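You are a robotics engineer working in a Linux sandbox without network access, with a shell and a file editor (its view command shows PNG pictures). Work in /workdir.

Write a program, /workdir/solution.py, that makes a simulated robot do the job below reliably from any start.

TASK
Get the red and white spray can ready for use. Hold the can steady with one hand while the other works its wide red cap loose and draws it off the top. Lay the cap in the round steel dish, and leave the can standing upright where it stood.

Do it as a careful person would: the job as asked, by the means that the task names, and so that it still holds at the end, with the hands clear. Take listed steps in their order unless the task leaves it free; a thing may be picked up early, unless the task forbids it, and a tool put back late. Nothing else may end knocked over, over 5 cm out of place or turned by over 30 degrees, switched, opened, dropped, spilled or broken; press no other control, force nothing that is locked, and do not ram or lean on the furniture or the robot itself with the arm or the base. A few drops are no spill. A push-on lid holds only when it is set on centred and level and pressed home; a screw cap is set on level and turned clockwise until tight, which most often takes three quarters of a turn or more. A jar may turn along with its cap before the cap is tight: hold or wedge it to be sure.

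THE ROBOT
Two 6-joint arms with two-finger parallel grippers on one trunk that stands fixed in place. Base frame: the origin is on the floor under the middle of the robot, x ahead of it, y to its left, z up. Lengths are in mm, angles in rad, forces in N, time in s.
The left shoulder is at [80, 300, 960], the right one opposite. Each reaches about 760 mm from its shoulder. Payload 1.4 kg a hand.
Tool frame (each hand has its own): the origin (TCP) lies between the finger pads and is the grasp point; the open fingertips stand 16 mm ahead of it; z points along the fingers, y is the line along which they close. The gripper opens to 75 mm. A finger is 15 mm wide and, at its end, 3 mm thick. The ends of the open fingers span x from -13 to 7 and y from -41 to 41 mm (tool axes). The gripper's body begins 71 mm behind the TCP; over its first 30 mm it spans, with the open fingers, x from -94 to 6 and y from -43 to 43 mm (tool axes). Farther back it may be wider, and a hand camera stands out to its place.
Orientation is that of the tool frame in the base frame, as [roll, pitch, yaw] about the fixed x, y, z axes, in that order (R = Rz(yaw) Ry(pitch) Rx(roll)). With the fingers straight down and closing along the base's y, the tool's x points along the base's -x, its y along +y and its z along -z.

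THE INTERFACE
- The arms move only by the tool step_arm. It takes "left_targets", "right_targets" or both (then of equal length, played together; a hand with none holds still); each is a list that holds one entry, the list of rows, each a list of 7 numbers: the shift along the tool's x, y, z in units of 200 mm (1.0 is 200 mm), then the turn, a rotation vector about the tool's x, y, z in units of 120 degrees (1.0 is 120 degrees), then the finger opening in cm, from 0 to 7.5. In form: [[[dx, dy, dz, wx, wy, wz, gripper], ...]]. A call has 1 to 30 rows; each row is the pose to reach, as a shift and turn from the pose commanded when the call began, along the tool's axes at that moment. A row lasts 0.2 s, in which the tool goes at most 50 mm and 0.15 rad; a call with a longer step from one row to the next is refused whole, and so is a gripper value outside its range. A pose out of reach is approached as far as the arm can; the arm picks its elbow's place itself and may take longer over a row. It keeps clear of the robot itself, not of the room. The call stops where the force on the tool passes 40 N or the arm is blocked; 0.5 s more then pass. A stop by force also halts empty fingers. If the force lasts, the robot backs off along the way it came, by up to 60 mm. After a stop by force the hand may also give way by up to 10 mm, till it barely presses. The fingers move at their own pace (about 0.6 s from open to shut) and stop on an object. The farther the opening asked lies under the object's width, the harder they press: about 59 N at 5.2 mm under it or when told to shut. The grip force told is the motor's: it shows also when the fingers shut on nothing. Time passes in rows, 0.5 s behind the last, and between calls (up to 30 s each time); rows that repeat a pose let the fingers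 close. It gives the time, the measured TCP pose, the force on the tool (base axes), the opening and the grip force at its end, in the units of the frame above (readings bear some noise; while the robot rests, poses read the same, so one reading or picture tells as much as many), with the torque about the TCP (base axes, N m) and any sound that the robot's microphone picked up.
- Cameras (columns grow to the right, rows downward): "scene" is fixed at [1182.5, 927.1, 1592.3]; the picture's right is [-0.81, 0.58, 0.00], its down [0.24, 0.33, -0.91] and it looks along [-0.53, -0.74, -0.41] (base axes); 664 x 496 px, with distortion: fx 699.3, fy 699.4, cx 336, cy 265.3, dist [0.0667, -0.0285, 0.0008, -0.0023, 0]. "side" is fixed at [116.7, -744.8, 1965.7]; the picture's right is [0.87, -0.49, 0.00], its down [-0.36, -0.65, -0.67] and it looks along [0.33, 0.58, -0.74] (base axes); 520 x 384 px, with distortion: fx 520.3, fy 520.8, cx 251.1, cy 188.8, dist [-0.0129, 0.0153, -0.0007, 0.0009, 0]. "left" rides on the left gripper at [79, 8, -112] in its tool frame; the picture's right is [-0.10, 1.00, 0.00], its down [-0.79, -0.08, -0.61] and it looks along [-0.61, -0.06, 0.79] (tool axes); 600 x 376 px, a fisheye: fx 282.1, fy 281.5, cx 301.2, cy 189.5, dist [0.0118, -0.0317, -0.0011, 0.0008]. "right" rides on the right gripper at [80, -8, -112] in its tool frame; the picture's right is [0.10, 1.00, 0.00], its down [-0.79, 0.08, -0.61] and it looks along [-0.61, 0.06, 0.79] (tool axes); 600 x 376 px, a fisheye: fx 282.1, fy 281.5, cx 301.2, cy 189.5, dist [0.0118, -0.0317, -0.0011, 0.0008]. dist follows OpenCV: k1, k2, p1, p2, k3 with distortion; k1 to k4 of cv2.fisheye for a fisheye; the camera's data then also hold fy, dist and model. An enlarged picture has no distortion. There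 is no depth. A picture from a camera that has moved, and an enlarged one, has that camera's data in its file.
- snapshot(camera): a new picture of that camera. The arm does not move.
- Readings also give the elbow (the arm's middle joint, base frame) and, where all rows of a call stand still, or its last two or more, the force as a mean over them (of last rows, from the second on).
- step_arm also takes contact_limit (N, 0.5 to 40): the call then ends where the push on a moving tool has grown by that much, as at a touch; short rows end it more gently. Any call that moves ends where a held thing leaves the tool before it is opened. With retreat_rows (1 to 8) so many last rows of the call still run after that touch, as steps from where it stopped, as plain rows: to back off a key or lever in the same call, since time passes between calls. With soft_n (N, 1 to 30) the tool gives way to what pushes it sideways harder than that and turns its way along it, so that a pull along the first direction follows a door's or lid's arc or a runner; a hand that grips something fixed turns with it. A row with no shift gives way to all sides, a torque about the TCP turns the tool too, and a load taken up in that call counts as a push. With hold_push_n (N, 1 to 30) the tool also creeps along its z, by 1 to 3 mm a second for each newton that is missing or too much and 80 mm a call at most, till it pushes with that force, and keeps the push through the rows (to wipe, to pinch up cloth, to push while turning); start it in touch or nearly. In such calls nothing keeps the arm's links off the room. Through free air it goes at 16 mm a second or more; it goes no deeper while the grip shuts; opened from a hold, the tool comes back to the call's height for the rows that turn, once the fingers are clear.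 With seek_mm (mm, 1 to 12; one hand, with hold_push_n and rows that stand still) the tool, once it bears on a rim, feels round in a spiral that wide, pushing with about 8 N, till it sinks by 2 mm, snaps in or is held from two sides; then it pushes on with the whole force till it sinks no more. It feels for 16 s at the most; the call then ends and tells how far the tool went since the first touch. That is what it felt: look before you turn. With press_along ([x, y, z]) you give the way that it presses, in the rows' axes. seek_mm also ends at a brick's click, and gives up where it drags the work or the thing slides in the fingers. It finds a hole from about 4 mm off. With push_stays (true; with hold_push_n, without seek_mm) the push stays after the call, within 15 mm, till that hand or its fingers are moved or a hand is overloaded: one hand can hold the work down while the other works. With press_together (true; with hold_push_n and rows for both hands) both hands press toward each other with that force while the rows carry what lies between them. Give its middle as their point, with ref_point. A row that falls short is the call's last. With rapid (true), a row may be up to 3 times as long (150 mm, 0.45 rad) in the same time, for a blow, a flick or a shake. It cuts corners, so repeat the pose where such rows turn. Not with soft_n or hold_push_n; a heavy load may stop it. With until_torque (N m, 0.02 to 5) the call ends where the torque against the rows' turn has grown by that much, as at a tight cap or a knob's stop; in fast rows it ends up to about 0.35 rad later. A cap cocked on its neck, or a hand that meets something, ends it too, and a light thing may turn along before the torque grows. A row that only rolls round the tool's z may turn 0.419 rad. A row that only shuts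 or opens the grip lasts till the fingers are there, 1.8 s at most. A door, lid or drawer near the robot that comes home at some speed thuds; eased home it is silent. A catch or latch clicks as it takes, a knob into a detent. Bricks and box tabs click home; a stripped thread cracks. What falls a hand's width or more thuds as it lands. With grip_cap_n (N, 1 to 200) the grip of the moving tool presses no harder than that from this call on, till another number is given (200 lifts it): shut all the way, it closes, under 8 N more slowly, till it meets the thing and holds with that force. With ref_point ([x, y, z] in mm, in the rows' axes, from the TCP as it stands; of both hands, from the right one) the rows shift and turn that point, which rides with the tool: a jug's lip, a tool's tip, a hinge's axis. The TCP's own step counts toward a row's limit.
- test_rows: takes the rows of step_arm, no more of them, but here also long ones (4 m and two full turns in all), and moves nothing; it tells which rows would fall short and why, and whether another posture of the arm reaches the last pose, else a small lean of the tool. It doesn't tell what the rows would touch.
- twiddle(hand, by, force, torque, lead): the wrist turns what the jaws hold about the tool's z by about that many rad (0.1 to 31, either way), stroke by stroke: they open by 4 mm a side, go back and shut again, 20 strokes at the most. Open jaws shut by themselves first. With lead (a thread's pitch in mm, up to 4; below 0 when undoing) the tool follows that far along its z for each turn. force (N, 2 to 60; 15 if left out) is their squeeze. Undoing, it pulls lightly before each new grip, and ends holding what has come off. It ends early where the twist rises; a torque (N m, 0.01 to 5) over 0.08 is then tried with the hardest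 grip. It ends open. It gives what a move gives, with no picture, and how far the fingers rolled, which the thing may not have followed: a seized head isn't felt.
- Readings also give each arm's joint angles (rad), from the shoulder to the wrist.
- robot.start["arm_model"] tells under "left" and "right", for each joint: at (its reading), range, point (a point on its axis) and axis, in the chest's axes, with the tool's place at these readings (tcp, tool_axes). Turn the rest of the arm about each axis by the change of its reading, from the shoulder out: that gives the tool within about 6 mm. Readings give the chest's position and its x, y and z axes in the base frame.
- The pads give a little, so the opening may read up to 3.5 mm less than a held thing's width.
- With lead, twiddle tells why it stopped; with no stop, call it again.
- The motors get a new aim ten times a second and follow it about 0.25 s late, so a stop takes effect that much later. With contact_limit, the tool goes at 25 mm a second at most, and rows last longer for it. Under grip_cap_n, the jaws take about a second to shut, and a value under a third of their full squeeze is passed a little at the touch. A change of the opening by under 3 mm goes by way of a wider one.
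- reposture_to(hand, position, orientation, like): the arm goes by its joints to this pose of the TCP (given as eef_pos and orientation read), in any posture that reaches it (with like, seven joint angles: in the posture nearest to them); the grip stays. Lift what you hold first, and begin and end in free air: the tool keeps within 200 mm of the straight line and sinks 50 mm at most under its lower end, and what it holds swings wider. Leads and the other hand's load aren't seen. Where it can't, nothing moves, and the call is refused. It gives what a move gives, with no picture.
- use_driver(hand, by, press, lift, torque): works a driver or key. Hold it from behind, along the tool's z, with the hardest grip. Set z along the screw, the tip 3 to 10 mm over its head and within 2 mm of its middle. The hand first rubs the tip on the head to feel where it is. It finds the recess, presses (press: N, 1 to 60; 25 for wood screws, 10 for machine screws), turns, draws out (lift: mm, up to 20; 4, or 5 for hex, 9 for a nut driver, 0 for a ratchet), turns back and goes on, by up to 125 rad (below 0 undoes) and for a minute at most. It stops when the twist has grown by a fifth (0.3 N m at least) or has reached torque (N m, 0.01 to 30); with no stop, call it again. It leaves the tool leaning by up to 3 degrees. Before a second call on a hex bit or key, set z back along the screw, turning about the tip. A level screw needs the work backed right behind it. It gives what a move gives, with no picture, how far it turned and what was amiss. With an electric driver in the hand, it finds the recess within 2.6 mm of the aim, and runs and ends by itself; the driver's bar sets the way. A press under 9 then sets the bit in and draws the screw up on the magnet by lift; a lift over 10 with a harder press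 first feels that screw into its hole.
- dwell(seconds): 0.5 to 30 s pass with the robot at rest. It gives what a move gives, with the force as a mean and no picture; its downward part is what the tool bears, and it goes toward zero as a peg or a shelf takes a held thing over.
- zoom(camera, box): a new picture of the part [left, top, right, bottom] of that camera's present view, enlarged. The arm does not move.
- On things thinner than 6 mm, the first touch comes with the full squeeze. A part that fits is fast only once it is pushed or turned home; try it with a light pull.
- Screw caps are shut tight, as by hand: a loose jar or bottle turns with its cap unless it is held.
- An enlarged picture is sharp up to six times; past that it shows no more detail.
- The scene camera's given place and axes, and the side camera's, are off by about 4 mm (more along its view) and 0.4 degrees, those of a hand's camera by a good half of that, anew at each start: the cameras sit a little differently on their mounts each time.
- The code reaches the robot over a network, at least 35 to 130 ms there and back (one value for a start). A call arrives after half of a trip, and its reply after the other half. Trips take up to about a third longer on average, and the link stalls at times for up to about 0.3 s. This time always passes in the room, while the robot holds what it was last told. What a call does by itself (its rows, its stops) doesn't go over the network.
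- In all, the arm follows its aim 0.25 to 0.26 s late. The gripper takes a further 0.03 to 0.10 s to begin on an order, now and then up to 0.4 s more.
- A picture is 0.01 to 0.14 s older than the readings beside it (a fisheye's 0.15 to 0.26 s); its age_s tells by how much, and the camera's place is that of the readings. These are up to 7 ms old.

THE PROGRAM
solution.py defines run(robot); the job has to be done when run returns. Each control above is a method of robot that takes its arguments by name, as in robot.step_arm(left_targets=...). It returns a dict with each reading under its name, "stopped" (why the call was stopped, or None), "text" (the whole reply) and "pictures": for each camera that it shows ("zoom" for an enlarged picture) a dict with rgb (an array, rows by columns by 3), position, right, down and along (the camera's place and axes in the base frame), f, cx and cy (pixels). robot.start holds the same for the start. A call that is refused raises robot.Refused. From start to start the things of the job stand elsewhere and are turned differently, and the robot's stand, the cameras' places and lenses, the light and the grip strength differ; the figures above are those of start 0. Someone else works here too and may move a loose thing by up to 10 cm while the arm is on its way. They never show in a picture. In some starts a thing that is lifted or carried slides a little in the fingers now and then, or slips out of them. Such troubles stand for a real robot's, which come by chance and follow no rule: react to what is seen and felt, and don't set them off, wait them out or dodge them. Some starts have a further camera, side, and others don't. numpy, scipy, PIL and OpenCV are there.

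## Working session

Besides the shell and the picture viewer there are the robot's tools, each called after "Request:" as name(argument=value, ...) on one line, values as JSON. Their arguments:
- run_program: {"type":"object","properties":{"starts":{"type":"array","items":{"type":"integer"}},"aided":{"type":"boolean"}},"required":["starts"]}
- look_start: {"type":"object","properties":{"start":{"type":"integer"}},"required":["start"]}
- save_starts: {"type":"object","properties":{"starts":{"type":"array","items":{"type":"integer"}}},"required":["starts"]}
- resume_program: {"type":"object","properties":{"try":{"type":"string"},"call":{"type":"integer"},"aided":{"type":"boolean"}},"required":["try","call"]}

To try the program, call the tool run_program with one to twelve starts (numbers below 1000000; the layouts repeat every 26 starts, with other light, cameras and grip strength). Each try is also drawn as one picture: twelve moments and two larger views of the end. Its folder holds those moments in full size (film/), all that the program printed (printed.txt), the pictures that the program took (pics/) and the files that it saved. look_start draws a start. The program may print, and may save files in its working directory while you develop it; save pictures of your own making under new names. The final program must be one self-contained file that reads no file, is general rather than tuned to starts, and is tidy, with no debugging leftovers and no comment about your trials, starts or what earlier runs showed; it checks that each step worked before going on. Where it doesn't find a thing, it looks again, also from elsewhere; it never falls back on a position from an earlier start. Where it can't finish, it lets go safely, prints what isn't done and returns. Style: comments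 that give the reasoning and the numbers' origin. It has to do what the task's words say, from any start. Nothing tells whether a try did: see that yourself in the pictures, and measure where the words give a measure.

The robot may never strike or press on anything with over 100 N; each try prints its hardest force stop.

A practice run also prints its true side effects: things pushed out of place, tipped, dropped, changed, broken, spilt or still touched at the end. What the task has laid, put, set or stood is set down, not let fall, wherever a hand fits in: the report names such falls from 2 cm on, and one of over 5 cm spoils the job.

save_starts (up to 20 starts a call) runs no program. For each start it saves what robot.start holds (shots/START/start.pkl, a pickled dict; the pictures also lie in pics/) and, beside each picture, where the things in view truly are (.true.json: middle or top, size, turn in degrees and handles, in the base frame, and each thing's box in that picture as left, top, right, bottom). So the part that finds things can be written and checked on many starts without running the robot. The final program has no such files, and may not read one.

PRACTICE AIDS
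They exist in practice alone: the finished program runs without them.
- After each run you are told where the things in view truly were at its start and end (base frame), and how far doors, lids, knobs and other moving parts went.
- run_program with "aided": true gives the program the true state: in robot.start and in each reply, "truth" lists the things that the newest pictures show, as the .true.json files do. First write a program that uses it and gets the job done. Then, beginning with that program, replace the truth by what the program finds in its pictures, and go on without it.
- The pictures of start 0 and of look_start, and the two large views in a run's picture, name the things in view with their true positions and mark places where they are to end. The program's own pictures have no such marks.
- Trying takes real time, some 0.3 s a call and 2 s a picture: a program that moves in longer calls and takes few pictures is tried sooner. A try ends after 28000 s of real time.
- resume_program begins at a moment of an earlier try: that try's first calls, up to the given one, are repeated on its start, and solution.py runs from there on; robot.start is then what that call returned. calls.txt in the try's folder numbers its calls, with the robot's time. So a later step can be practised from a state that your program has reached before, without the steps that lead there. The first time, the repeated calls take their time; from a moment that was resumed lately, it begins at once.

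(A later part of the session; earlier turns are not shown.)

```bash
cd /workdir; cat src/d_job.py | head -420
```

```text
# ---------------------------------------------------------------------------------------------
# The job
# ---------------------------------------------------------------------------------------------

# The right hand. Steeper than 18 degrees its body would meet the cap. At 10 degrees its camera
# hangs 77 under the TCP and its fingers stand 105 over it.
HOLD_PITCH = 10 * DEG
CARRY_HEIGHT = 100.0    # on the label, with the camera 23 clear of the bench
HOLD_HEIGHT = 33.0      # the fingers then end some 15 under those of the left hand
HOLD_DEPTH = 3.0        # the TCP goes this far past the can's axis, where the pads are wider
CARRY_LIFT = 22.0       # the arm dips as it sets off; from so low a can that slips stays standing
CAN_WEIGHT = 4.0        # N
# The left hand.
CAP_GRIP = 159.0        # a little over the cap's middle, which keeps the hand high in the dish
CAP_CENTRE = 28.0       # of a loose cap: 23 over what it stands on, or 33 if it lies on its side
CAP_HANG = CAP_GRIP - CAP_BOTTOM
CAP_OVER = 190.0        # from here down on the cap; a level way in would graze the right hand
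CAP_SHORT = 2.0         # the TCP stays this far before the cap's axis, for the sake of reach
CAP_DRAW = 55.0         # the nozzle stands 31 up into the cap
HANDS_APART = 80 * DEG  # seen from above; the two grippers then clear each other
LAST_LOOK = 30.0        # from here the fingertips are still 7 clear of the can
DISH_SCORE = 0.47       # the dish scores 0.5 to 0.85, the best of the clutter up to 0.45


def dish_clearance(spot, azimuth, dish):
    """Gap between the dish and the can with the right hand's fingers and camera."""
    ahead, aside = level(azimuth), np.cross(UP, level(azimuth))
    parts = [(0, 0, CAN_RADIUS), (-5, 38, 10), (-5, -38, 10), (-45, 48, 13), (-45, -48, 13),
             (-125, 0, 20)]
    return min(distance(spot + a * ahead + b * aside, dish) - radius
               for a, b, radius in parts) - DISH_RADIUS


def passing_gap(spot, azimuth, thing):
    """How near a thing's centre is to the gripper, 122 wide, on its way in to a spot."""
    behind = np.clip((thing - spot) @ level(azimuth), -200, 0)
    return distance(thing, spot + behind * level(azimuth)) - 61


def camera_drop(pitch):
    """How far a hand's camera hangs under its TCP."""
    return (CAMERA_CORNERS @ [np.cos(pitch), 0, np.sin(pitch)]).max()


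def hold_pose(spot, azimuth, height, short=-HOLD_DEPTH):
    return facing(spot, azimuth, short, height, HOLD_PITCH)


class Job:
    def __init__(self, robot):
        self.rig = Rig(robot)
        self.left, self.right = self.rig.left, self.rig.right
        # Places are those that the right hand finds; the other cameras are matched to it.
        self.can = self.dish = self.edge = None
        self.camera_offsets = {}
        self.home = {}              # the can's own place, by each camera that saw it there
        self.home_azimuth = None    # from where the right hand first took it
        self.turned = 0.0           # how far it has been turned since
        self.capped = True
        self.cap_azimuth = None     # from where the left hand takes the cap
        self.grip_pitch = None      # the left hand's pitch at which the cap in it is level
        # Out from under the bench's edge: up, and 20 back so that the fingers clear it.
        self.rests = {hand: facing(hand.position, 0, 20, 150, 55 * DEG)
                      for hand in (self.left, self.right)}

    # ---- looking ----

    def rough_can(self):
        """The can by the fixed cameras, to within 40, anywhere in the arms' reach; or None."""
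        for camera in self.rig.fixed_cameras:
            view = self.rig.fixed_view(camera)
            found = find_can(view, np.array([650, 0, BENCH]), (220, 450, 0), self.capped)
            if found:
                return found[0]
        return None

    def fixed_look(self, with_can):
        """Renew the dish's place by the fixed cameras. Gives its score, and the can by camera.

        Such a camera errs alike for the dish and the can, whose place the right hand has found.
        """
        best, cans = 0.0, {}
        for camera in self.rig.fixed_cameras:
            view = self.rig.fixed_view(camera)
            # Once a camera is matched, a fit far from the hand's is a false one.
            near = self.can - self.camera_offsets.get(camera, 0)
            half = 24 if camera in self.camera_offsets else 54
            found = with_can and find_can(view, near, (half, half, 0), self.capped)
            if found and distance(found[0], near) < half:
                cans[camera] = found[0]
                self.camera_offsets[camera] = self.can - found[0]
            dish, score = find_dish(view, (self.edge + 150, 50), (130, 400))
            if score > max(best, DISH_SCORE):
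                self.dish = dish + self.camera_offsets.get(camera, 0)
            best = max(best, score)
        DBG('rough dish', self.dish)
        return best, cans

    def sight_can(self, hand, window):
        """Look at the can and learn from it how the hand truly stands. Gives the view and foot.

        The can stands upright on the bench, which tells the hand's lean and height.
        """
        view = self.rig.view(hand)
        found = find_can(view, self.can, window, self.capped)
        if not found:
            return view, None
        foot, axis = found
        motion = turning(np.cross(axis, UP), hand.position)
        offset = self.can - apply(motion, foot)
        motion = shifted(motion, offset if hand is self.left else offset * UP)
        hand.correct(motion)
        view.pose, foot = motion @ view.pose, apply(motion, foot)
        DBG('sight', hand, foot, hand.error[:3, 3], Rotation.from_matrix(hand.error[:3, :3]).as_rotvec() / DEG)
        return view, foot

    def can_places(self):
        """Where to look for the can, and from how far aside: the likely first, then all along."""
        for aside in (0, 15 * DEG, -15 * DEG):
            if self.can is not None:
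                yield self.can, aside
            rough = self.rough_can()
            if rough is not None:
                yield rough, -aside
        for y in (-150, -350, 50):
            yield np.array([620, y, BENCH]), 0

    def overview(self, hand, place, aside=0.0):
        """Put a hand where its camera takes in a place and the bench's edge before it.

        It is then higher than anything near the edge. Past 420 from the shoulder the wrist
        cannot bend down so far.
        """
        short = max(220, distance(place, hand.shoulder) - 420)
        hand.move(facing(place, heading(place - hand.shoulder) + aside, short, 180, 52 * DEG))

    def survey(self):
        """Measure the can and the bench's edge with the right hand's camera.

        What was learnt in other postures is dropped, so that all surveys err alike.
        """
        right = self.right
        right.error = np.eye(4)
        for self.can, aside in self.can_places():
            self.overview(right, self.can, aside)
            view, foot = self.sight_can(right, (150, 150, 54))
            if foot is None:
                continue
            if distance(foot, self.can) > 45:       # off to the side the fit is less true
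                self.can = foot
                self.overview(right, foot, aside)
                view, foot = self.sight_can(right, (54, 54, 54))
            edge = foot is not None and find_edge(view, foot)
            if edge:
                # The robot stands square to the bench, so any slant of the edge is the hand's.
                right.correct(turning(-edge[1] * UP, right.position))
                self.can = apply(turning(-edge[1] * UP, right.position), foot)
                self.edge = self.can[0] - edge[0]
                DBG('survey', self.can, self.edge)
                return
        raise Trouble("no upright can was found")

    def face(self, place, short):
        """Put the left hand `short` before a place on the bench, for a look under its fingers.

        From farther back, where it has to be for a far place, it looks flatter.
        """
        azimuth = heading(place - self.left.shoulder)
        poses = [facing(place, azimuth, back, 140, max(52 - back / 5, 20) * DEG)
                 for back in range(short, 300, 10)]
        self.left.move(next((p for p in poses if self.left.slack(p) > 8), poses[-1]), speed=120)

    def look_at_dish(self, place, short):
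        """Measure the dish near a place with the left hand's camera. False if it is not there."""
        self.face(place, short)
        view = self.rig.view(self.left)
        dish, score = find_dish(view, place, (110, 110), np.arange(-20, 21, 4))
        if score > DISH_SCORE:
            self.left.correct(make_pose(UP * (BENCH - dish[2]), np.eye(3)))
            self.dish = np.r_[dish[:2], BENCH]
        return score > DISH_SCORE

    def confirm_dish(self):
        """Look from close by until the dish is found where it is thought to be."""
        for _ in range(3):
            thought = self.dish
            if not (self.look_at_dish(thought, 60) or self.fixed_look(False)[0] > DISH_SCORE):
                break
            if distance(self.dish, thought) < 30:
                return True
        return False

    def sight_dish(self):
        """Measure the dish; if it is not where it was, look for it along the bench."""
        if self.dish is not None and self.confirm_dish():
            return
        for aside in (280, 180, 380, 480):
            place = np.array([self.edge + 130, self.can[1] + aside, BENCH])
            if self.look_at_dish(place, 110) and self.confirm_dish():
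                return
        raise Trouble("the dish was not found")

    # ---- planning ----

    def cap_pitch(self, spot, azimuth, margin):
        """The steepest pitch at which the left hand can draw the cap off, or None."""
        for pitch in np.radians([15, 10, 5, 0]):
            if self.left.slack(facing(spot, azimuth, 0, CAP_GRIP + CAP_DRAW, pitch)) > margin:
                return pitch
        return None

    def way_clearance(self, start_azimuth, spot, azimuth):
        """The least gap to the dish while the can is carried straight to a spot."""
        return min(dish_clearance(self.can + part * (spot - self.can),
                                  start_azimuth + part * (azimuth - start_azimuth), self.dish)
                   for part in np.linspace(0.1, 1, 10))

    def choose_spot(self, start_azimuth, may_stay):
        """The nearest spot at which both hands can work, and the right hand's azimuth there."""
        spots = list(grid((self.edge + 62, self.can[1] + 120, BENCH), (16, 220, 0), 8))
        options = []
        for spot in spots + [self.can] * may_stay:
            # A carried can lands up to 8 off its aim, so a new spot needs that much more room.
            stays = spot is self.can
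            margin = 14 if stays else 22
            for azimuth in np.radians([30, 20, 40, 10]):
                # The camera's front, 115 behind the TCP and 24 wide, must miss the edge.
                overhang = (self.edge - spot[0] + (115 - HOLD_DEPTH) * np.cos(azimuth)
                            - 12 * np.sin(azimuth))
                pitch = self.cap_pitch(spot, azimuth - HANDS_APART, margin + 6)
                reach = self.right.slack(hold_pose(spot, azimuth, CARRY_HEIGHT + CARRY_LIFT))
                if pitch is None or min(overhang, reach) < margin:
                    continue
                # In mm of way: a flat left hand, carrying at all and a can near the edge cost extra.
                cost = 0.8 * (15 - pitch / DEG) ** 2 + abs(azimuth / DEG - 30)
                if not stays:
                    cost += 100 if self.home_azimuth is None else 400
                    cost += distance(spot, self.can) + 3 * max(0, self.edge + 60 - spot[0])
                options.append((cost, spot, azimuth))
        best = (np.inf, None, None)
        for cost, spot, azimuth in sorted(options, key=lambda option: option[0]):
            if cost > best[0]:
                break
            gap = self.way_clearance(azimuth if spot is self.can else start_azimuth, spot, azimuth)
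            cost += 10 * max(0, 28 - gap)
            if dish_clearance(spot, azimuth, self.dish) > 5 and cost < best[0]:
                best = (cost, spot, azimuth)
        DBG('plan', best)
        if best[1] is None:
            raise Trouble("there is no free spot at which both hands reach the can")
        return best[1:]

    def laying(self):
        """TCP's spot, azimuth, pitch and lowest height to lay the cap, and whether the can hinders.

        At 28 degrees the camera stays 12 over the bench while the cap lies on the dish's floor.
        For a far dish the hand is flatter and uses the near side, up to 18 of the 29 to spare.
        """
        natural = heading(self.dish - self.left.shoulder)
        options = []
        for aside, short, pitch in product((0, 6, 12, 18, 24), (0, 6, 12, 18), range(4, 29, 2)):
            azimuth, tilt = natural - aside * DEG, pitch * DEG - self.grip_pitch
            # A tilted cap lands on its far edge and rocks back from there.
            rocks = CAP_HANG * np.sin(tilt) + CAN_RADIUS * (1 - np.cos(tilt))
            spot = self.dish + (rocks - short - CAP_SHORT) * level(azimuth)
            lowest = max(DISH_FLOOR + CAP_HANG - 6, camera_drop(pitch * DEG) + 3)
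            if self.left.slack(facing(spot, azimuth, 0, lowest + 5, pitch * DEG)) > 1:
                gap = passing_gap(spot, azimuth, self.can) - CAN_RADIUS
                crowding = max(0, 20 - gap) + aside / 6
                options.append((28 - pitch + short / 4 + crowding,
                                spot, azimuth, pitch * DEG, lowest, crowding > 0))
        if not options:
            raise Trouble("the dish is out of the left hand's reach")
        return min(options, key=lambda option: option[0])[1:]

    # ---- the can ----

    def check_can(self, window):
        """Look at the can from where the right hand is, and take over the place it finds."""
        _, foot = self.sight_can(self.right, window)
        if foot is None or distance(foot, self.can) > 22:
            raise Trouble("the can is not where it was")
        # So small a change is the arm's own error, which shifts the bench and the dish alike.
        self.edge += foot[0] - self.can[0]
        self.dish = self.dish + foot - self.can
        self.can = foot

    def close_in(self, azimuth):
        """Bring the right hand just before the can, by stages, in case someone has moved it."""
        for short, height, pitch in ((150, 130, 35), (90, CARRY_HEIGHT + 5, 27)):
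            self.right.move(facing(self.can, azimuth, short, height, pitch * DEG))
            self.check_can((120, 120, 42))
        self.right.move(hold_pose(self.can, azimuth, CARRY_HEIGHT, LAST_LOOK), within=3)
        # The bare can's red band is out of view from here; the fit starts where it just stood.
        self.check_can((42, 42, 30) if self.capped else (0, 0, 0))

    def grip_can(self, azimuth, height):
        """From the last look: line up, slide the fingers round the can, sink and shut."""
        right = self.right
        right.move(hold_pose(self.can, azimuth, CARRY_HEIGHT, LAST_LOOK - 5), within=1.5)
        right.move(hold_pose(self.can, azimuth, CARRY_HEIGHT), speed=50, within=3)
        if height < CARRY_HEIGHT:
            right.move(hold_pose(self.can, azimuth, height), speed=60, within=3)
        right.grip()

    def carry_can(self, start_azimuth, spot, azimuth):
        """From the last look: take the can, stand it at a spot, and let go of it.

        If it slips, the hand springs up and may shut on its top. Legs of 25 at most are too
        short to pull it over that way, and it is let go where it stands.
        """
        right = self.right
        height = CARRY_HEIGHT + CARRY_LIFT
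        if self.way_clearance(start_azimuth, spot, azimuth) < 8:
            height += DISH_FLOOR + CAP_TOP - CAP_BOTTOM     # over the dish with the cap in it
        self.grip_can(start_azimuth, CARRY_HEIGHT)
        self.rig.step({right: right.loaded_aim(CAN_WEIGHT + 1)}, speed=60)
        DBG('load', right, right.load)
        start, turn = self.can, azimuth - start_azimuth
        count = int(max(distance(start, spot) / 25, abs(turn) / (8 * DEG))) + 1
        # Each leg makes good what the last one missed, so lifting and lowering are given twice.
        aloft = [(part, height) for part in (0, *np.linspace(0, 1, count + 1))]
        for part, height in aloft + [(1, CARRY_HEIGHT)] * 2:
            self.can = start + part * (spot - start)
            self.turned = start_azimuth + part * turn - self.home_azimuth
            right.move(hold_pose(self.can, start_azimuth + part * turn, height), speed=60)
            DBG('leg', right.load)
            if not right.holds or right.load < 0.6 * CAN_WEIGHT:
                if height > CARRY_HEIGHT:
                    print("The can slipped in the fingers.")
                break
        self.let_go_of_can()

    def let_go_of_can(self):
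        """Stand the can on the bench if it is lifted, open, and draw the right hand back."""
        right = self.right
        if right.holds:
            right.set_down(BENCH + CARRY_HEIGHT - 25, 0.4)
        if right.opening == SHUT or distance(right.position, self.can) < 40:
            right.set_jaws(OPEN)
            right.back_off(55)

    def hold_can(self):
        """Get the right hand to hold the can low down, at a spot where the left can work.

        Gives the hand's azimuth.
        """
        for _ in range(4):
            self.survey()
            _, cans = self.fixed_look(True)
            if self.home_azimuth is None:
                self.home = {**cans, "right": self.can}
            if self.dish is None:
                self.sight_dish()
                self.left.move(self.rests[self.left])
            natural = heading(self.can - self.right.shoulder)
            spot, azimuth = self.choose_spot(natural, may_stay=True)
            stays = spot is self.can
            self.close_in(azimuth if stays else natural)
            if self.home_azimuth is None:
                self.home_azimuth = azimuth if stays else natural
            if stays:
                self.grip_can(azimuth, HOLD_HEIGHT)
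                return azimuth
            self.fixed_look(False)
            self.carry_can(natural, *self.choose_spot(natural, may_stay=False))
        raise Trouble("the can did not come to stand where both hands reach it")

    def stand_can_back(self):
        """Set the can on its own place, turned as it was, until a look finds it there.

        A fixed camera tells a shift to within 4, the right hand's only to within 12, as the play
        in the arm's joints moves it.
        """
        self.let_go_of_can()
        for _ in range(4):
            self.survey()
            _, cans = self.fixed_look(True)
            shifts = [cans[camera] - self.home[camera] for camera in cans if camera in self.home]
            shift = np.mean(shifts, axis=0) if shifts else self.can - self.home["right"]
            DBG('home', shift, shifts, self.can - self.home["right"], self.turned / DEG)
            if np.linalg.norm(shift) < (12 if shifts else 18) and abs(self.turned) < 10 * DEG:
                return
            self.close_in(self.home_azimuth + self.turned)
            self.carry_can(self.home_azimuth + self.turned, self.can - shift, self.home_azimuth)
        raise Trouble("the can did not come to stand on its own place")

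    # ---- the cap ----

    def cap_pose(self, height, short=CAP_SHORT):
        return facing(self.can, self.cap_azimuth, short, height, self.grip_pitch)

    def grip_cap(self):
        """With the can held: look twice, then come down over the cap and shut."""
        left = self.left
        self.grip_pitch = 20 * DEG
        for short, within in ((130, None), (LAST_LOOK, 3)):
            left.move(self.cap_pose(CAP_OVER, short), within=within)
            if self.sight_can(left, (54, 54, 54))[1] is None:
                raise Trouble("the left hand does not see the cap")
            if not within:
                self.grip_pitch = self.cap_pitch(self.can, self.cap_azimuth, 15) or 0.0
        left.move(self.cap_pose(CAP_OVER), speed=50, within=1.5)
        left.move(self.cap_pose(CAP_GRIP), speed=50, within=2.5)
        left.grip()

    def draw_cap(self):
        """Work the cap loose, draw it up off the nozzle and take it aside, over the bench."""
        self.work_cap_loose()
        self.left.move(self.cap_pose(CAP_GRIP + CAP_DRAW), speed=60, within=5)
        # The hand dips by up to 20 as it sets off sideways, so it leaves the nozzle on the rise.
        self.left.move(shifted(self.cap_pose(CAP_GRIP + CAP_DRAW), [0, 70, 35]), speed=60)
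        self.check_cap_held()

    def check_cap_held(self):
        if not self.left.holds:
            raise Trouble("the cap slipped out of the fingers")
```

```bash
cd /workdir; cat src/d_job.py | tail -n +421; cat src/dbg.py; cat src/mk.sh
```

```text
    def work_cap_loose(self):
        """Twist the cap to and fro by 10 degrees under a growing pull; it gives at 3 to 12 N.

        The right hand bears down with what the can's weight does not take, so the can stays on
        the bench. Each stroke also takes back half of what the hands have drifted sideways.
        """
        left, right = self.left, self.right
        more, right_aim = 1.2, right.aim
        starts = {hand: hand.position for hand in (left, right)}
        for stroke in range(20):
            twist = (10 if stroke == 0 else 20) * (-1) ** stroke * DEG
            aims = {left: left.loaded_aim(more, turning(twist * UP, left.aim[:3, 3]) @ left.aim),
                    right: right.loaded_aim(-more if stroke > 1 else 0)}
            self.rig.step({hand: shifted(aim, (starts[hand] - hand.position) * [0.5, 0.5, 0])
                           for hand, aim in aims.items()}, speed=40)
            DBG('pull', more * (stroke + 1), left, right)
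            if (left.position - starts[left] - (right.position - starts[right]))[2] > 12:
                self.capped = False
                self.rig.step({right: right_aim})
                return
        self.rig.step({left: left.loaded_aim(-20 * more), right: right_aim})
        raise Trouble("the cap does not come loose")

    def lay_cap(self):
        """Lower the cap until the dish bears it, let go, and look that it lies there."""
        left = self.left
        if self.laying()[-1]:       # the can is in the left hand's way, so it goes back first
            left.move(facing(self.can + [20, 230, 0], 0, 0, 120, 20 * DEG), speed=120)
            self.stand_can_back()
        self.sight_dish()
        self.check_cap_held()
        spot, azimuth, pitch, lowest, _ = self.laying()
        DBG('laying', spot, azimuth / DEG, pitch / DEG, lowest)
        # At 100 the cap clears the rim by 20. Where the arm is stretched, flatter reaches higher.
        poses = [facing(spot, azimuth, 0, 100, pitch - flatter * DEG) for flatter in range(0, 12, 2)]
        over = next((pose for pose in poses if left.slack(pose) > 3), poses[-1])
        left.move(over, speed=100, within=4)
        left.move(facing(spot, azimuth, 0, max(72, lowest + 4), pitch), speed=50)
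        self.check_cap_held()
        left.set_down(BENCH + lowest + 4, left.load - 1.1)
        self.rig.view(left)  # DBG
        left.set_jaws(OPEN)
        left.move(shifted(over, 10 * UP - 8 * level(azimuth)), speed=60)
        if not self.cap_in_dish():
            raise Trouble("the cap is not in the dish")

    def cap_in_dish(self):
        self.face(self.dish, 90)
        centres = grid(self.dish + (DISH_FLOOR + CAP_CENTRE) * UP, (36, 36, 4), 4)
        return find_cap(self.rig.view(self.left), centres) is not None

    # ---- a cap that has got away ----

    def search_views(self):
        """Views of the bench, each with what is to be added to the places that it gives."""
        for camera in self.rig.fixed_cameras:
            yield self.rig.fixed_view(camera), self.camera_offsets.get(camera, 0)
        for y in (250, 100, -50):
            self.overview(self.left, np.array([self.edge + 120, y, BENCH]))
            yield self.rig.view(self.left), 0

    def find_loose_cap(self):
        """Its centre. It may hang on the nozzle, crooked but at its old height, or lie about."""
        on_can = grid(self.can + (CAP_BOTTOM + CAP_TOP) / 2 * UP, (36, 36, 0), 2)
        on_bench = grid((self.edge + 140, 50, BENCH + CAP_CENTRE), (140, 400, 0), 4)
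        on_bench = on_bench[distance(on_bench.T, self.can) > 55]
        for view, offset in self.search_views():
            for centres in (on_can, on_bench):
                cap = find_cap(view, centres - offset)
                if cap is not None:
                    return cap + offset
        raise Trouble("the cap was not found")

    def grip_loose_cap(self, cap, azimuth):
        """Look twice, then come down over it and shut."""
        left, height = self.left, cap[2] - BENCH
        left.move(facing(cap, azimuth, 130, CAP_OVER, 20 * DEG))
        for short in (90, 45):
            left.move(facing(cap, azimuth, short, height + 45, self.grip_pitch), speed=100, within=3)
            # This camera tells the side and the height well, but hardly the distance.
            across = Rotation.from_rotvec(azimuth * UP).apply(grid((0, 0, 0), (0, 50, 30), 2))
            found = find_cap(self.rig.view(left), cap + across)
            if found is None:
                raise Trouble("the left hand does not see the cap")
            left.correct(make_pose((cap - found) * UP, np.eye(3)))
            cap = np.r_[found[:2], cap[2]]
        left.move(facing(cap, azimuth, 12, height + 35, self.grip_pitch), speed=50, within=1.5)
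        left.move(facing(cap, azimuth, -3, height + 4, self.grip_pitch), speed=50, within=3)
        left.grip()

    def pick_up_cap(self, cap):
        """Take it off the bench, from the side that keeps clearest of the can and the dish."""
        left = self.left
        self.let_go_of_can()
        self.right.move(self.rests[self.right])
        self.grip_pitch = 33 * DEG      # the camera hangs 18 under the TCP
        azimuths = heading(cap - left.shoulder) + np.radians([0, 15, -15, 30, -30, 45, -45])
        gaps = {azimuth: min(passing_gap(cap, azimuth, self.can) - CAN_RADIUS,
                             dish_clearance(cap, azimuth, self.dish), 15)
                for azimuth in azimuths
                if left.slack(facing(cap, azimuth, 0, CAP_CENTRE + 5, self.grip_pitch)) > 0}
        if max(gaps.values(), default=-np.inf) < -15:
            raise Trouble("the cap lies where the left hand cannot get at it")
        azimuth = max(gaps, key=gaps.get)
        self.grip_loose_cap(cap, azimuth)
        left.move(facing(cap, azimuth, 15, 120, 20 * DEG), speed=60)
        self.check_cap_held()

    # ---- the whole ----

    def cap_to_dish(self):
        """Bring the cap into the dish from wherever it is."""
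        if self.capped:
            self.cap_azimuth = self.hold_can() - HANDS_APART
            self.grip_cap()
            self.draw_cap()
        elif not self.left.holds:
            if self.cap_in_dish():
                return
            self.left.move(self.rests[self.left])
            cap = self.find_loose_cap()
            if cap[2] > BENCH + CAP_BOTTOM:
                self.grip_loose_cap(cap, self.cap_azimuth)
                self.draw_cap()
            else:
                self.pick_up_cap(cap)
        self.lay_cap()

    def park_left(self):
        """Take the left hand out of the way. A cap still in it is first set on the bench."""
        left = self.left
        if left.holds:
            spot = np.array([self.edge + 50, left.shoulder[1] + 60, BENCH])
            for height in (120, 70):
                left.move(facing(spot, 0, 0, height, 33 * DEG), speed=100)
            left.set_down(BENCH + 20, left.load - 1.1)
            left.set_jaws(OPEN)
            left.move(shifted(left.pose, 80 * UP), speed=60)
        left.move(self.rests[left])

    def free_hands(self):
        """After a mishap: let go and draw back.

        A cap that is off stays in the left hand, and the can it came off in the right.
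        """
        left = self.left
        if left.opening == SHUT and (self.capped or not left.holds):
            left.set_jaws(OPEN)
        if distance(left.position, self.rests[left][:3, 3]) > 50:
            left.move(shifted(left.pose, 40 * UP), speed=60)
            if not left.holds:
                left.back_off(80)
                left.move(self.rests[left])
        if self.can is not None and (self.capped or self.right.position[2] > BENCH + 2 * HOLD_HEIGHT):
            self.let_go_of_can()

    def attempt(self, step):
        """Try a step up to four times, each time from free hands and a new look."""
        for _ in range(4):
            try:
                step()
                return True
            except Trouble as trouble:
                print(f"Trouble: {trouble}.")
                DBG('TROUBLE', trouble)
            try:
                self.free_hands()
            except Trouble as trouble:
                print(f"Trouble while letting go: {trouble}.")
                DBG('TROUBLE2', trouble)
        return False

    def work(self):
        self.can = self.rough_can()
        self.rig.step(self.rests)
        if not self.attempt(self.cap_to_dish):
            print("Not done: the cap is not in the dish.")
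        self.attempt(self.park_left)
        if self.home_azimuth is not None and not self.attempt(self.stand_can_back):
            print("Not done: the can is not seen upright on its place.")


def run(robot):
    Job(robot).work()

import pickle, traceback
_LOG=open('log.txt','w'); np.set_printoptions(precision=2,suppress=True,linewidth=200)
def _ang(P):
    z=P[:3,2]; az=heading(z); p=-np.arcsin(z[2]); M=facing(np.zeros(3),az,0,0,p)[:3,:3].T@P[:3,:3]
    return np.round(np.array([az,p,np.arctan2(M[1,0],M[0,0])])/DEG,1)
def _f(x):
    if isinstance(x,Hand):
        r=x.rig.reading
        return 't%.0f %s %s %s w%.1f F%s lead%s'%(r['time'],x.name[0],np.round(x.position,1),_ang(x.pose),r[x.name+'_width'],np.round(r[x.name+'_ft_force']).astype(int),np.round(x.aim[:3,3]-x.read_pose[:3,3]).astype(int))
    if isinstance(x,np.ndarray) and x.shape==(4,4): return '-> %s %s'%(np.round(x[:3,3],1),_ang(x))
    if isinstance(x,(float,np.floating)): return '%.2f'%x
    if isinstance(x,(tuple,list)): return '('+' '.join(_f(y) for y in x)+')'
    return str(x)
def DBG(*a): print(' '.join(' '.join(_f(x) for x in a).split()).replace('[ ','['),file=_LOG,flush=True)
class _Spy:
    def __init__(s,r): s._r=r; s._k=0; s.start=r.start; s.Refused=r.Refused
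    def step_arm(s,**kw):
        r=s._r.step_arm(**kw)
        x=[l for l in r['text'].split('\n') if 'sound' in l or 'short' in l or 'heard' in l]
        if r['stopped'] or x: DBG('!!',r['stopped'],x)
        return r
    def snapshot(s,**kw):
        r=s._r.snapshot(**kw); s._k+=1; pickle.dump(r,open('s%02d_%s.pkl'%(s._k,kw['camera']),'wb'))
        DBG('snap',s._k,kw['camera'],[(x['name'][:5],x.get('centre'),x.get('tilt')) for x in r.get('truth',[]) if x['name'] in('lid','penetrating oil can','steel parts dish')])
        return r
    def __getattr__(s,n): return getattr(s._r,n)
_run=run
def run(robot):
    try: _run(_Spy(robot))
    except Exception: DBG(traceback.format_exc()); raise
#!/bin/bash
cd /workdir/src; cat a_head.py b_vision.py c_arms.py ${1:-d_job.py} dbg.py > ../solution.py
```

```bash
cd /workdir; cat dev/lg.sh; ls runs/024_start113; cat runs/024_start113/printed.txt | head -30; grep -n -B8 -A4 '!!' runs/024_start113/log.txt | cut -c1-220 | head -120
```

```text
#!/bin/bash
# lg.sh dir pattern
sed -E 's/\.00//g; s/\(penet ([^)]*\)) ([0-9]+)\)/C\1\2/; s/\(lid ([^)]*\)) ([0-9]+)\)/L\1\2/; s/ ?\(steel [^)]*\) [0-9]+\)//; s/ 940\. ?\]/]/g' /workdir/runs/$1/log.txt | grep -E "$2" | cut -c1-${3:-150}
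calls.txt
film
film.png
log.txt
pics
printed.txt
s01_side.pkl
s02_right.pkl
s03_side.pkl
s04_scene.pkl
s05_right.pkl
s06_right.pkl
s07_right.pkl
s08_side.pkl
s09_scene.pkl
s10_right.pkl
s11_side.pkl
s12_scene.pkl
s13_right.pkl
s14_right.pkl
s15_right.pkl
s16_left.pkl
s17_left.pkl
s18_right.pkl
s19_side.pkl
s20_scene.pkl
s21_right.pkl
s22_right.pkl
s23_right.pkl
s24_left.pkl
s25_left.pkl
s26_right.pkl
s27_side.pkl
s28_scene.pkl
s29_right.pkl
s30_right.pkl
s31_right.pkl
s32_left.pkl
s33_left.pkl
s34_right.pkl
s35_side.pkl
s36_scene.pkl
s37_right.pkl
s38_right.pkl
s39_right.pkl
s40_left.pkl
s41_left.pkl
s42_left.pkl
s43_left.pkl
s44_left.pkl
s45_right.pkl
s46_side.pkl
s47_scene.pkl
s48_right.pkl
s49_right.pkl
s50_right.pkl
s51_right.pkl
s52_side.pkl
s53_scene.pkl
solution.py
Trouble: a move was stopped (stopped in row 4 (left hand): the arm was blocked; the commanded pose is now the measured one).
Trouble: a move was stopped (stopped in row 4 (left hand): the arm was blocked; the commanded pose is now the measured one).
Trouble: a move was stopped (stopped in row 4 (left hand): the arm was blocked; the commanded pose is now the measured one).
105-sight t70 l [613.4 26.8 1126.8] [-40.3 15.4 1. ] w74.9 F[-10 5 -5] lead[1 -3 -1] [635.9 4.97 940. ] [27.43 10.33 14.09] [0.37 4.99 -0.88]
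106-move t75 l [635. 6.5 1127.8] [-39.7 15.3 -0.1] w74.9 F[11 -5 4] lead[-3 -1 7] -> [634.4 6.3 1130. ] [-40. 15. -0.]
107-move t77 l [634.1 6. 1098.7] [-40.1 15. -0. ] w74.9 F[4 -2 0] lead[-2 0 10] -> [634.4 6.3 1099. ] [-40. 15. -0.]
108-jaws t79 l [633.9 5.6 1098.9] [-40.1 15. -0.1] w64.2 F[4 -2 1] lead[-2 1 10]
109-pull 1.20 t80 l [629.8 5. 1100.7] [-32.3 15.2 0.3] w63.8 F[5 -3 0] lead[1 3 19] t80 r [636.2 9.9 971.2] [41.4 9.8 0.7] w64.6 F[-2 -2 3] lead[2 -3 -9]
110-pull 2.40 t81 l [635.9 9.9 1099.8] [-47.7 15.4 -1.2] w63.8 F[-2 -1 -5] lead[-3 -5 30] t81 r [639.2 9. 972.3] [39.1 9.5 -0.3] w63.8 F[-1 1 0] lead[-1 -3 -10]
111-pull 3.60 t83 l [627.2 1.7 1102. ] [-33.1 16.1 1.6] w63.8 F[6 -2 -1] lead[4 6 38] t83 r [635.8 10. 971.3] [42.8 9.3 1. ] w63.8 F[-2 -2 3] lead[1 -6 -20]
112-pull 4.80 t84 l [638.4 7.9 1101. ] [-47.9 15.5 -2. ] w63.8 F[-6 2 -8] lead[-5 -3 49] t84 r [641.5 6.3 971.1] [39.2 9. -0.3] w63.8 F[-3 1 3] lead[-5 -4 -30]
113:!! stopped in row 4 (left hand): the arm was blocked; the commanded pose is now the measured one ()
114-TROUBLE a move was stopped (stopped in row 4 (left hand): the arm was blocked; the commanded pose is now the measured one)
115-jaws t87 l [627.8 0.7 1099.9] [-33.3 16.7 1.4] w74.9 F[-2 1 -2] lead[0 0 0]
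116-move t89 l [625.7 2.2 1148.3] [-33.3 15.7 1.5] w74.9 F[-6 4 -4] lead[3 -2 -8] -> [627.8 0.7 1139.9] [-33.3 16.7 1.4]
117-move t91 l [560.7 42.5 1137.5] [-33.1 17.2 1.2] w74.9 F[5 -3 4] lead[0 2 2] -> [558.8 46.1 1148.3] [-33.3 15.7 1.5]
--
158-sight t123 l [609.7 27.1 1128.6] [-39.8 14.8 0. ] w74.9 F[3 -1 2] lead[1 -2 -5] [631.88 5.81 940. ] [26.53 11.07 15.52] [0.39 4.5 -0.88]
159-move t126 l [631.1 6.1 1129.5] [-40. 15. 0.1] w74.9 F[-5 3 -2] lead[1 -3 -7] -> [630.3 7.1 1130. ] [-40. 15. -0.]
160-move t129 l [630.3 6.2 1098.1] [-40. 15.1 -0. ] w74.9 F[6 -4 3] lead[-2 0 6] -> [630.3 7.1 1099. ] [-40. 15. -0.]
161-jaws t130 l [629.3 5.8 1098.7] [-40.1 15. -0.1] w64.2 F[5 -2 1] lead[-1 0 5]
162-pull 1.20 t131 l [626.4 5.6 1100.4] [-31.8 15.5 0.1] w64.2 F[7 -2 2] lead[1 3 14] t131 r [633. 9.2 972.8] [41.2 9.7 0.4] w64.2 F[-1 -1 2] lead[1 0 -8]
163-pull 2.40 t133 l [632.4 10.5 1099.1] [-47. 15.6 -1.3] w64.2 F[-6 1 -8] lead[-4 -6 25] t133 r [635.1 9.1 973.4] [38.9 9.5 -0.3] w63.8 F[-1 1 1] lead[-1 0 -8]
164-pull 3.60 t134 l [623.4 5.4 1101.3] [-32. 16. 0.9] w63.8 F[3 -1 -2] lead[3 2 33] t134 r [631.8 11.8 972.7] [42. 9.1 0.3] w63.8 F[1 -1 4] lead[1 -4 -18]
165-pull 4.80 t135 l [634.7 9.6 1100.5] [-46.9 15.8 -2. ] w63.8 F[-2 1 -6] lead[-6 -7 44] t135 r [637.4 8.4 972.2] [38.5 9. -0.4] w63.8 F[-5 0 3] lead[-6 -3 -28]
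166:!! stopped in row 4 (left hand): the arm was blocked; the commanded pose is now the measured one ()
167-TROUBLE a move was stopped (stopped in row 4 (left hand): the arm was blocked; the commanded pose is now the measured one)
168-jaws t139 l [624.2 3.4 1100. ] [-32.5 16.9 1.5] w74.9 F[-4 2 -3] lead[0 0 0]
169-move t141 l [622.7 3.9 1146.8] [-32.5 16. 1.7] w74.9 F[-7 3 -5] lead[2 -1 -7] -> [624.2 3.4 1140. ] [-32.5 16.9 1.5]
170-move t143 l [557.9 44.2 1136.9] [-32.3 17.4 1.4] w74.9 F[5 -3 3] lead[-2 2 3] -> [555.2 46.8 1146.8] [-32.5 16. 1.7]
--
207-sight t173 l [524.6 95.2 1136. ] [-39. 20. -0.1] w74.9 F[-4 2 -2] lead[2 -5 -1] [629.13 7.26 940. ] [25.24 9.35 15.51] [0.44 4.29 -1.03]
208-move t176 l [606.2 24.7 1130.8] [-40.3 14.7 -0. ] w74.9 F[-6 2 -4] lead[4 -1 -4] -> [606.1 26.5 1130. ] [-40. 15. -0.]
209-snap 33 left ((penet (624.00 8.00 1021.00) 0) (lid (624.00 8.00 1093.00) 0) (steel (687.00 134.00 961.00) 0))
210-can 0.64 0.91 [628.71 4.13 940.8 ] [0. 0.01 1. ] [635.13 1.26 940. ]
211-sight t176 l [606.3 26.5 1130.1] [-40.2 14.9 0.4] w74.9 F[-6 2 -4] lead[4 -1 -4] [629.13 7.26 940. ] [26.11 10.76 14.7 ] [0.36 4.52 -0.67]
212-move t182 l [628.1 7.9 1124.8] [-40.1 15.5 -0.2] w74.9 F[2 -1 0] lead[-4 1 8] -> [627.6 8.5 1130. ] [-40. 15. -0.]
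213-move t187 l [628. 7.8 1099.3] [-40. 15. 0.] w74.9 F[-5 3 -3] lead[2 -2 -5] -> [627.6 8.5 1099. ] [-40. 15. -0.]
214-jaws t188 l [627.7 7.3 1099.4] [-40.3 15. -0.2] w64.6 F[-4 3 0] lead[2 -2 -5]
215:!! None (heard: pop)
216-pull 1.20 t189 l [628.3 6. 1101.2] [-30.9 14.7 -0.2] w64.2 F[6 -2 2] lead[1 2 4] t189 r [631.5 9.2 970.7] [40. 10.1 0.1] w64.6 F[0 -1 1] lead[-1 1 -6]
217:!! None (heard: snap)
218-pull 2.40 t191 l [632.4 9.9 1100.7] [-47. 15. -1.] w64.2 F[-6 2 -3] lead[-4 -5 15] t191 r [633.2 9.6 971.6] [38. 9.9 -0.5] w64.2 F[-4 -1 0] lead[-2 1 -7]
219-pull 3.60 t192 l [623.6 5.9 1103.2] [-32.2 15.6 0.9] w63.8 F[6 -3 0] lead[2 2 23] t192 r [629.1 13.2 971.3] [41.6 9.7 0.3] w64.2 F[0 0 2] lead[-1 -4 -17]
220-pull 4.80 t193 l [632.2 11.5 1101.4] [-47.2 15.4 -1.4] w63.8 F[-12 3 -8] lead[-5 -7 34] t193 r [633.1 11.5 970.5] [38.4 9.6 -0.5] w64.2 F[-7 -3 1] lead[-5 -4 -27]
221-pull 6.00 t195 l [622.3 5.2 1104.6] [-31.8 15.9 1.5] w63.8 F[6 -2 0] lead[2 2 42] t195 r [629.5 12.8 970.5] [42. 9. 0.4] w63.8 F[-1 -2 5] lead[-4 -8 -37]
222:!! stopped in row 4 (left hand): the arm was blocked; the commanded pose is now the measured one ()
223-TROUBLE a move was stopped (stopped in row 4 (left hand): the arm was blocked; the commanded pose is now the measured one)
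224-jaws t198 l [633.6 9.4 1099.1] [-46.8 15.5 -2.1] w74.9 F[2 0 0] lead[-1 0 1]
225-move t200 l [630.4 10.8 1147.9] [-46.7 14.8 -1.7] w74.9 F[-7 3 -6] lead[3 -1 -8] -> [633.6 9.4 1139.1] [-46.8 15.5 -2.1]
226-move t202 l [578.7 66.8 1135.7] [-46.7 16. -2.6] w74.9 F[5 -2 3] lead[-1 1 4] -> [575.6 69. 1147.9] [-46.7 14.8 -1.7]
--
263-sight t231 l [524.1 90.8 1131.7] [-38.8 20.7 -0.7] w74.9 F[-3 2 -3] lead[3 -3 0] [628.4 4.15 940. ] [23.78 9.23 16.87] [0.48 4.82 -1.03]
264-move t234 l [607.8 22. 1129.7] [-40.1 14.7 0.3] w74.9 F[2 -1 2] lead[0 -1 -5] -> [605.4 23.4 1130. ] [-40. 15. -0.]
265-snap 41 left ((penet (622.00 6.00 1021.00) 0) (lid (622.00 6.00 1093.00) 0) (steel (687.00 134.00 961.00) 0))
266-can 0.62 0.92 [627.92 1.05 942.71] [0. 0. 1.] [640.4 -7.85 940. ]
267-sight t234 l [608.1 24.3 1127.1] [-40. 14.9 0.5] w74.9 F[2 -1 2] lead[0 -1 -5] [628.4 4.15 940. ] [26.63 11.06 16.1 ] [0.43 4.94 -0.79]
268-move t237 l [626.5 5. 1129.2] [-39.9 15.1 -0.2] w74.9 F[-5 3 -5] lead[1 -3 -8] -> [626.9 5.4 1130. ] [-40. 15. -0.]
269-move t239 l [626.7 5.4 1100.7] [-39.9 15.1 0.1] w74.9 F[5 -3 2] lead[-2 0 5] -> [626.9 5.4 1099. ] [-40. 15. -0.]
270-jaws t241 l [625.8 4.9 1100.5] [-40.1 14.8 0.1] w64.2 F[6 -2 2] lead[-1 0 5]
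271:!! None (heard: pop)
272-pull 1.20 t242 l [624.7 6.9 1111.2] [-30.6 13.6 0.7] w64.2 F[8 -3 3] lead[-1 1 5] t242 r [629.6 8.5 972.9] [41.2 10. 0.3] w64.2 F[0 0 2] lead[1 0 -8]
273-pull 2.40 t243 l [621.7 0.2 1132.6] [-49.7 11. 1.3] w64.2 F[-7 2 -4] lead[4 1 -5] t243 r [629.9 8.3 972.8] [41.1 10. 0.2] w64.2 F[-3 -2 1] lead[2 -1 -8]
274-move t245 l [629.1 8. 1155.7] [-40.5 14.9 0.1] w64.2 F[-8 3 -4] lead[2 -2 -7] -> [626.9 5.4 1154. ] [-40. 15. -0.]
275-move t248 l [630.7 70.7 1173.6] [-40. 16.3 -0.7] w64.2 F[0 0 -2] lead[-3 3 8] -> [626.9 75.4 1189. ] [-40. 15. -0.]
```

```bash
cd /workdir; grep -n -B14 -A8 '!!' runs/024_start42/log.txt | cut -c1-220 | head -120
```

```text
27-can 0.61 0.87 [628.7 -18.16 942.72] [-0. -0.02 1. ] [648.09 -8.76 964. ]
28-sight t13 r [603.3 -32.6 1040. ] [26. 10.1 -0.7] w75.0 F[0 -1 2] lead[0 1 -9] [628.59 -19.78 940. ] [22.32 1.17 17.23] [0.41 4.16 4.12]
29-snap 8 side ((penet (624.00 -28.00 1021.00) 0) (lid (624.00 -28.00 1093.00) 0) (steel (631.00 122.00 961.00) 0))
30-dish ([781.09 -41.5 940. ] 0.29)
31-snap 9 scene ((penet (624.00 -28.00 1021.00) 0) (lid (624.00 -28.00 1093.00) 0) (steel (631.00 122.00 961.00) 0))
32-dish ([648.59 128.5 940. ] 0.71)
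33-rough dish [632.38 124.48 940. ]
34-plan (454.00 [594.59 -19.78 940. ] 0.52)
35-move t17 r [606.2 -30.6 1039.6] [26. 10.1 -0.1] w75.0 F[-4 -2 -1] lead[2 1 -1] -> [606.1 -30.8 1040. ] [26. 10. 0.]
36-move t19 r [631.7 -17.9 1041.2] [26.1 9.7 0.1] w75.0 F[1 0 0] lead[1 1 -5] -> [631.3 -18.5 1040. ] [26. 10. 0.]
37-jaws t21 r [631.1 -17.8 1040.1] [26.2 9.9 0.1] w64.8 F[-4 -2 0] lead[1 1 -4]
38-load t22 r [631.7 -18.5 1042.8] [26.1 10.3 -0.1] w64.8 F[-3 -2 -5] lead[2 3 37] 4.68
39-move t24 r [631.4 -18.4 1049.1] [26.2 11.8 -0.1] w64.8 F[-1 -1 -4] lead[2 2 49] -> [631.3 -18.5 1062. ] [26. 10. 0.]
40-leg 6.11
41:!! stopped in row 3 (right hand): the arm was blocked; the commanded pose is now the measured one ()
42-TROUBLE a move was stopped (stopped in row 3 (right hand): the arm was blocked; the commanded pose is now the measured one)
43-down t26 r [629.1 -19.4 1041.1] [26.3 13.2 0.3] w64.8 F[0 0 1] lead[0 0 -8] -0.47
44-jaws t28 r [629.3 -19.5 1041.4] [26.3 13.1 0.4] w75.0 F[0 -1 0] lead[-1 0 -9]
45-move t30 r [584.4 -41.9 1033.8] [26.1 13.3 0.3] w75.0 F[6 2 1] lead[-5 -2 -1] -> [580. -43.9 1041.4] [26.3 13.1 0.4]
46-move t32 r [425.5 -118.2 1122.6] [26.5 50.6 -0.3] w75.0 F[-3 -2 -3] lead[1 -1 -4] -> [431.3 -117. 1120. ] [26.2 52. -0. ]
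47-snap 10 right ((penet (616.00 -31.00 1021.00) 0) (lid (616.00 -31.00 1093.00) 0) (steel (631.00 122.00 961.00) 0))
48-can 0.94 0.91 [626.08 -17.08 971.74] [-0.1 0.01 0.99] [646.59 -1.78 964. ]
49-sight t32 r [425.5 -118.2 1109.6] [30.5 55.5 4.8] w75.0 F[-3 -2 -3] lead[1 -1 -4] [610.04 -16.17 940. ] [8.28 0.04 10.07] [-2.22 4.98 1.81]
--
75-jaws t51 r [624.1 -25.7 972.7] [20.2 9.9 -0.2] w65.1 F[2 2 -1] lead[-5 -4 -3]
76-move t54 l [554.2 88. 1129.8] [-59.6 20.3 -0.4] w75.0 F[-6 2 -3] lead[0 -3 2] -> [556.3 85.7 1130. ] [-60. 20. 0.]
77-snap 16 left ((penet (617.00 -33.00 1021.00) 0) (lid (617.00 -33.00 1093.00) 0) (steel (631.00 122.00 961.00) 0))
78-can 0.90 0.86 [632.38 -34.12 944.13] [-0.07 -0.03 1. ] [621.33 -38.87 946. ]
79-sight t54 l [555.8 100.9 1126.8] [-61.2 20.7 -4.9] w75.0 F[-6 2 -3] lead[0 -3 2] [621.33 -26.87 940. ] [6.36 7.89 -8.61] [1.46 0.49 -3.96]
80-move t56 l [606.2 -2. 1128.8] [-60.6 5.3 0.2] w75.0 F[-6 2 -2] lead[0 -2 4] -> [606.3 -0.9 1130. ] [-60. 5. 0.]
81-snap 17 left ((penet (617.00 -33.00 1021.00) 0) (lid (617.00 -33.00 1093.00) 0) (steel (631.00 122.00 961.00) 0))
82-can 0.64 1.00 [624.81 -24.51 939.77] [-0. 0.01 1. ] [627.33 -32.87 940. ]
83-sight t56 l [603.4 -6. 1129.3] [-60.6 5.8 0.2] w75.0 F[-6 2 -2] lead[0 -2 4] [621.33 -26.87 940. ] [5.39 3.53 -6.7 ] [1.48 1. -3.9 ]
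84-move t59 l [620.2 -25.3 1130.4] [-60. 5.1 -0.1] w75.0 F[-3 1 0] lead[-1 -2 -2] -> [620.3 -25.1 1130. ] [-60. 5. 0.]
85-move t64 l [619.7 -25.4 1098.2] [-60. 5.1 0.1] w75.0 F[5 -2 0] lead[-4 0 16] -> [620.3 -25.1 1099. ] [-60. 5. 0.]
86-jaws t66 l [618.5 -26.9 1098. ] [-60.5 5.1 0. ] w64.2 F[1 -1 0] lead[-3 1 16]
87-pull 1.20 t67 l [616.6 -27.4 1098.8] [-51.8 5.6 0.7] w63.9 F[7 -3 2] lead[-3 2 26] t67 r [623.1 -23.3 973.1] [21.8 9.8 0.2] w65.1 F[2 1 -1] lead[-4 -6 -3]
88-pull 2.40 t68 l [623.4 -24.1 1100. ] [-67.4 5.6 -1.6] w63.9 F[2 -1 -1] lead[-7 -1 35] t68 r [624.3 -27. 974. ] [19.7 9.7 -0.3] w64.8 F[1 2 -1] lead[-5 -4 -4]
89:!! None (heard: pop)
90-pull 3.60 t70 l [614.7 -27.2 1138.5] [-50.1 1.2 3.2] w63.9 F[5 -2 2] lead[-4 0 6] t70 r [623.1 -24. 972. ] [21.7 10. -0.3] w64.8 F[0 0 1] lead[-5 -7 -12]
91-move t73 l [620.9 -25.5 1151.3] [-59.9 5.4 -0.5] w63.9 F[-6 2 -3] lead[-1 0 1] -> [620.3 -25.1 1154. ] [-60. 5. 0.]
92-move t75 l [626.3 42.9 1176.7] [-60.1 6.1 -1.3] w63.9 F[6 -1 3] lead[-7 2 14] -> [620.3 44.9 1189. ] [-60. 5. 0.]
93-move t78 l [575.8 147.5 1094.2] [-17.2 38.9 1.2] w63.9 F[-2 0 -1] lead[-2 -3 -1] -> [580.6 142.4 1080. ] [-16.8 40. 0. ]
94-snap 18 left ((penet (615.00 -33.00 1021.00) 0) (lid (577.00 144.00 1085.00) 31) (steel (631.00 122.00 961.00) 0))
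95-dish ([626.56 123.5 940. ] 0.52)
96-laying [637.94 119.95 940. ] -17.30 28.00 37.00
97-move t81 l [637.1 119. 1042.7] [-17.4 28.2 -0. ] w63.9 F[4 0 3] lead[-1 -2 -3] -> [637.9 120. 1040. ] [-17.3 28. -0. ]
```

```bash
cd /workdir; cat src/x_pull.py; cat > dev/pulls.py <<'E'
import re,glob,sys
for d in sorted(glob.glob('/workdir/runs/*/log.txt')):
    L=open(d).read().split('\n'); out=[]
    for i,l in enumerate(L):
        if l.startswith('pull'):
            m=re.findall(r'lead\[([^\]]*)\]',l)
            if m: out.append(m[0].split()[2])
        elif l.startswith('!!') and out and ('pop' in l or 'snap' in l or 'blocked' in l):
            out.append('POP' if 'pop' in l else 'SNAP' if 'snap' in l else 'BLOCK')
        elif l.startswith('!!') and 'pop' in l: out.append('POP')
    if out: print(d.split('/')[-2],' '.join(out))
E
python3 dev/pulls.py; grep -l blocked runs/*/log.txt runs/*/printed.txt
```

```text
import json
TW=10; GAIN=0.5; STEP=1.5; LAG=2
def DBG(*a): pass
def run(robot):
    rig=Rig(robot); left,right=rig.left,rig.right; left.opening=right.opening=SHUT
    starts={h:h.position for h in (left,right)}; right_aim=right.aim
    apart=left.position[2]-right.position[2]
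    for stroke in range(16):
        twist=(TW if stroke==0 else 2*TW)*(-1)**stroke*DEG
        aims={left:left.loaded_aim(STEP,turning(twist*UP,left.aim[:3,3])@left.aim), right:right.loaded_aim(-STEP*(stroke>=LAG))}
        rig.step({h:shifted(a,GAIN*(starts[h]-h.position)*[1,1,0]) for h,a in aims.items()},speed=40)
        T=[(x['name'][:3],x.get('centre'),x.get('tilt'),x.get('turn',x.get('yaw'))) for x in rig.reading.get('truth',[]) if x['name'] in('lid','penetrating oil can')]
        print(STEP*(stroke+1),np.round(left.position-starts[left]),np.round(right.position-starts[right]),T,'pop' in rig.reading['text'],'reach' in rig.reading['text'])
        if left.position[2]-right.position[2]>apart+12: break
    rig.step({right:right_aim})
    s=robot.snapshot(camera='side'); print([x for x in s['truth'] if x['name'] in('lid','penetrating oil can')])
013_start1 8 20 32 45 56 POP 54
013_start13 5 17 POP 14
014_start1 6 18 30 41 53 64 76 87 POP -5
014_start20 6 POP -2
014_start23 7 POP 4
017_start26 3 13 22 32 POP 8
017_start38 6 POP -5
017_start42 5 15 23 34 42 52 61 71 POP 64
017_start8 6 POP -3
018_start19 22 33 45 POP -3
018_start20 15 POP 6
018_start24 POP 14 -5
018_start25 POP 10
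018_start40 25 POP -5
018_start8 6 POP -2
019_start11 24 POP -5
019_start12 15 26 36 POP -3
019_start15 21 POP -7
019_start17 18 28 POP 8
019_start22 21 30 POP 39 -3
019_start28 17 26 POP 14
019_start29 20 POP -5
019_start30 19 30 POP 13
019_start31 POP 5
019_start32 20 30 POP 19
019_start46 19 31 POP 17
019_start9 POP 9 -5
020_start54 POP 11 -6
020_start59 16 POP -3
020_start65 23 POP -3
020_start69 19 POP -7
020_start71 24 POP -6
020_start73 9 17 POP 8
020_start80 16 POP 0
020_start85 16 POP -3
020_start91 9 19 29 POP -1
020_start95 POP 10
020_start97 22 34 POP 10
020_start99 4 12 23 32 POP 8
021_start54 17 POP -5
021_start59 15 POP 6 9 -1
021_start65 21 31 POP 16 9 -4
021_start69 16 POP -6 -3 -4
021_start71 22 34 43 POP 0
021_start73 POP 9 -2
021_start80 16 POP 10
021_start85 8 16 24 POP -1
022_start54 18 POP -8
022_start59 15 POP -3
022_start65 POP 9 -3
022_start71 22 34 44 POP 17
022_start73 5 13 25 POP -2
022_start85 11 19 27 POP -2 -36 -29 -22 -18 -9 -8
022_start91 17 POP -5
022_start97 11 24 POP 16
023_start100 24 POP -5
023_start101 POP 17 -5
023_start102 17 POP 4
023_start103 23 35 44 POP 3
023_start104 23 POP -15
023_start105 20 30 POP 26
023_start106 17 26 35 POP 20
023_start107 10 20 31 35 POP 16
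023_start108 POP 8
023_start109 20 30 POP 23
023_start110 17 28 POP 8
023_start112 18 29 37 POP -9
024_start104 POP 13 -4
024_start105 18 28 37 46 57 POP 38
024_start109 25 36 46 55 POP 11
024_start110 19 29 POP 9
024_start113 19 30 38 49 BLOCK 14 25 33 44 BLOCK POP 4 SNAP 15 23 34 42 BLOCK POP 5 -5
024_start114 20 30 39 49 58 POP 24
024_start115 19 29 37 48 POP 11
024_start116 15 POP 21 15
024_start118 19 30 40 51 POP 17
024_start42 26 35 POP 6
runs/024_start113/log.txt
runs/024_start42/log.txt
runs/024_start113/printed.txt
runs/024_start42/printed.txt
```

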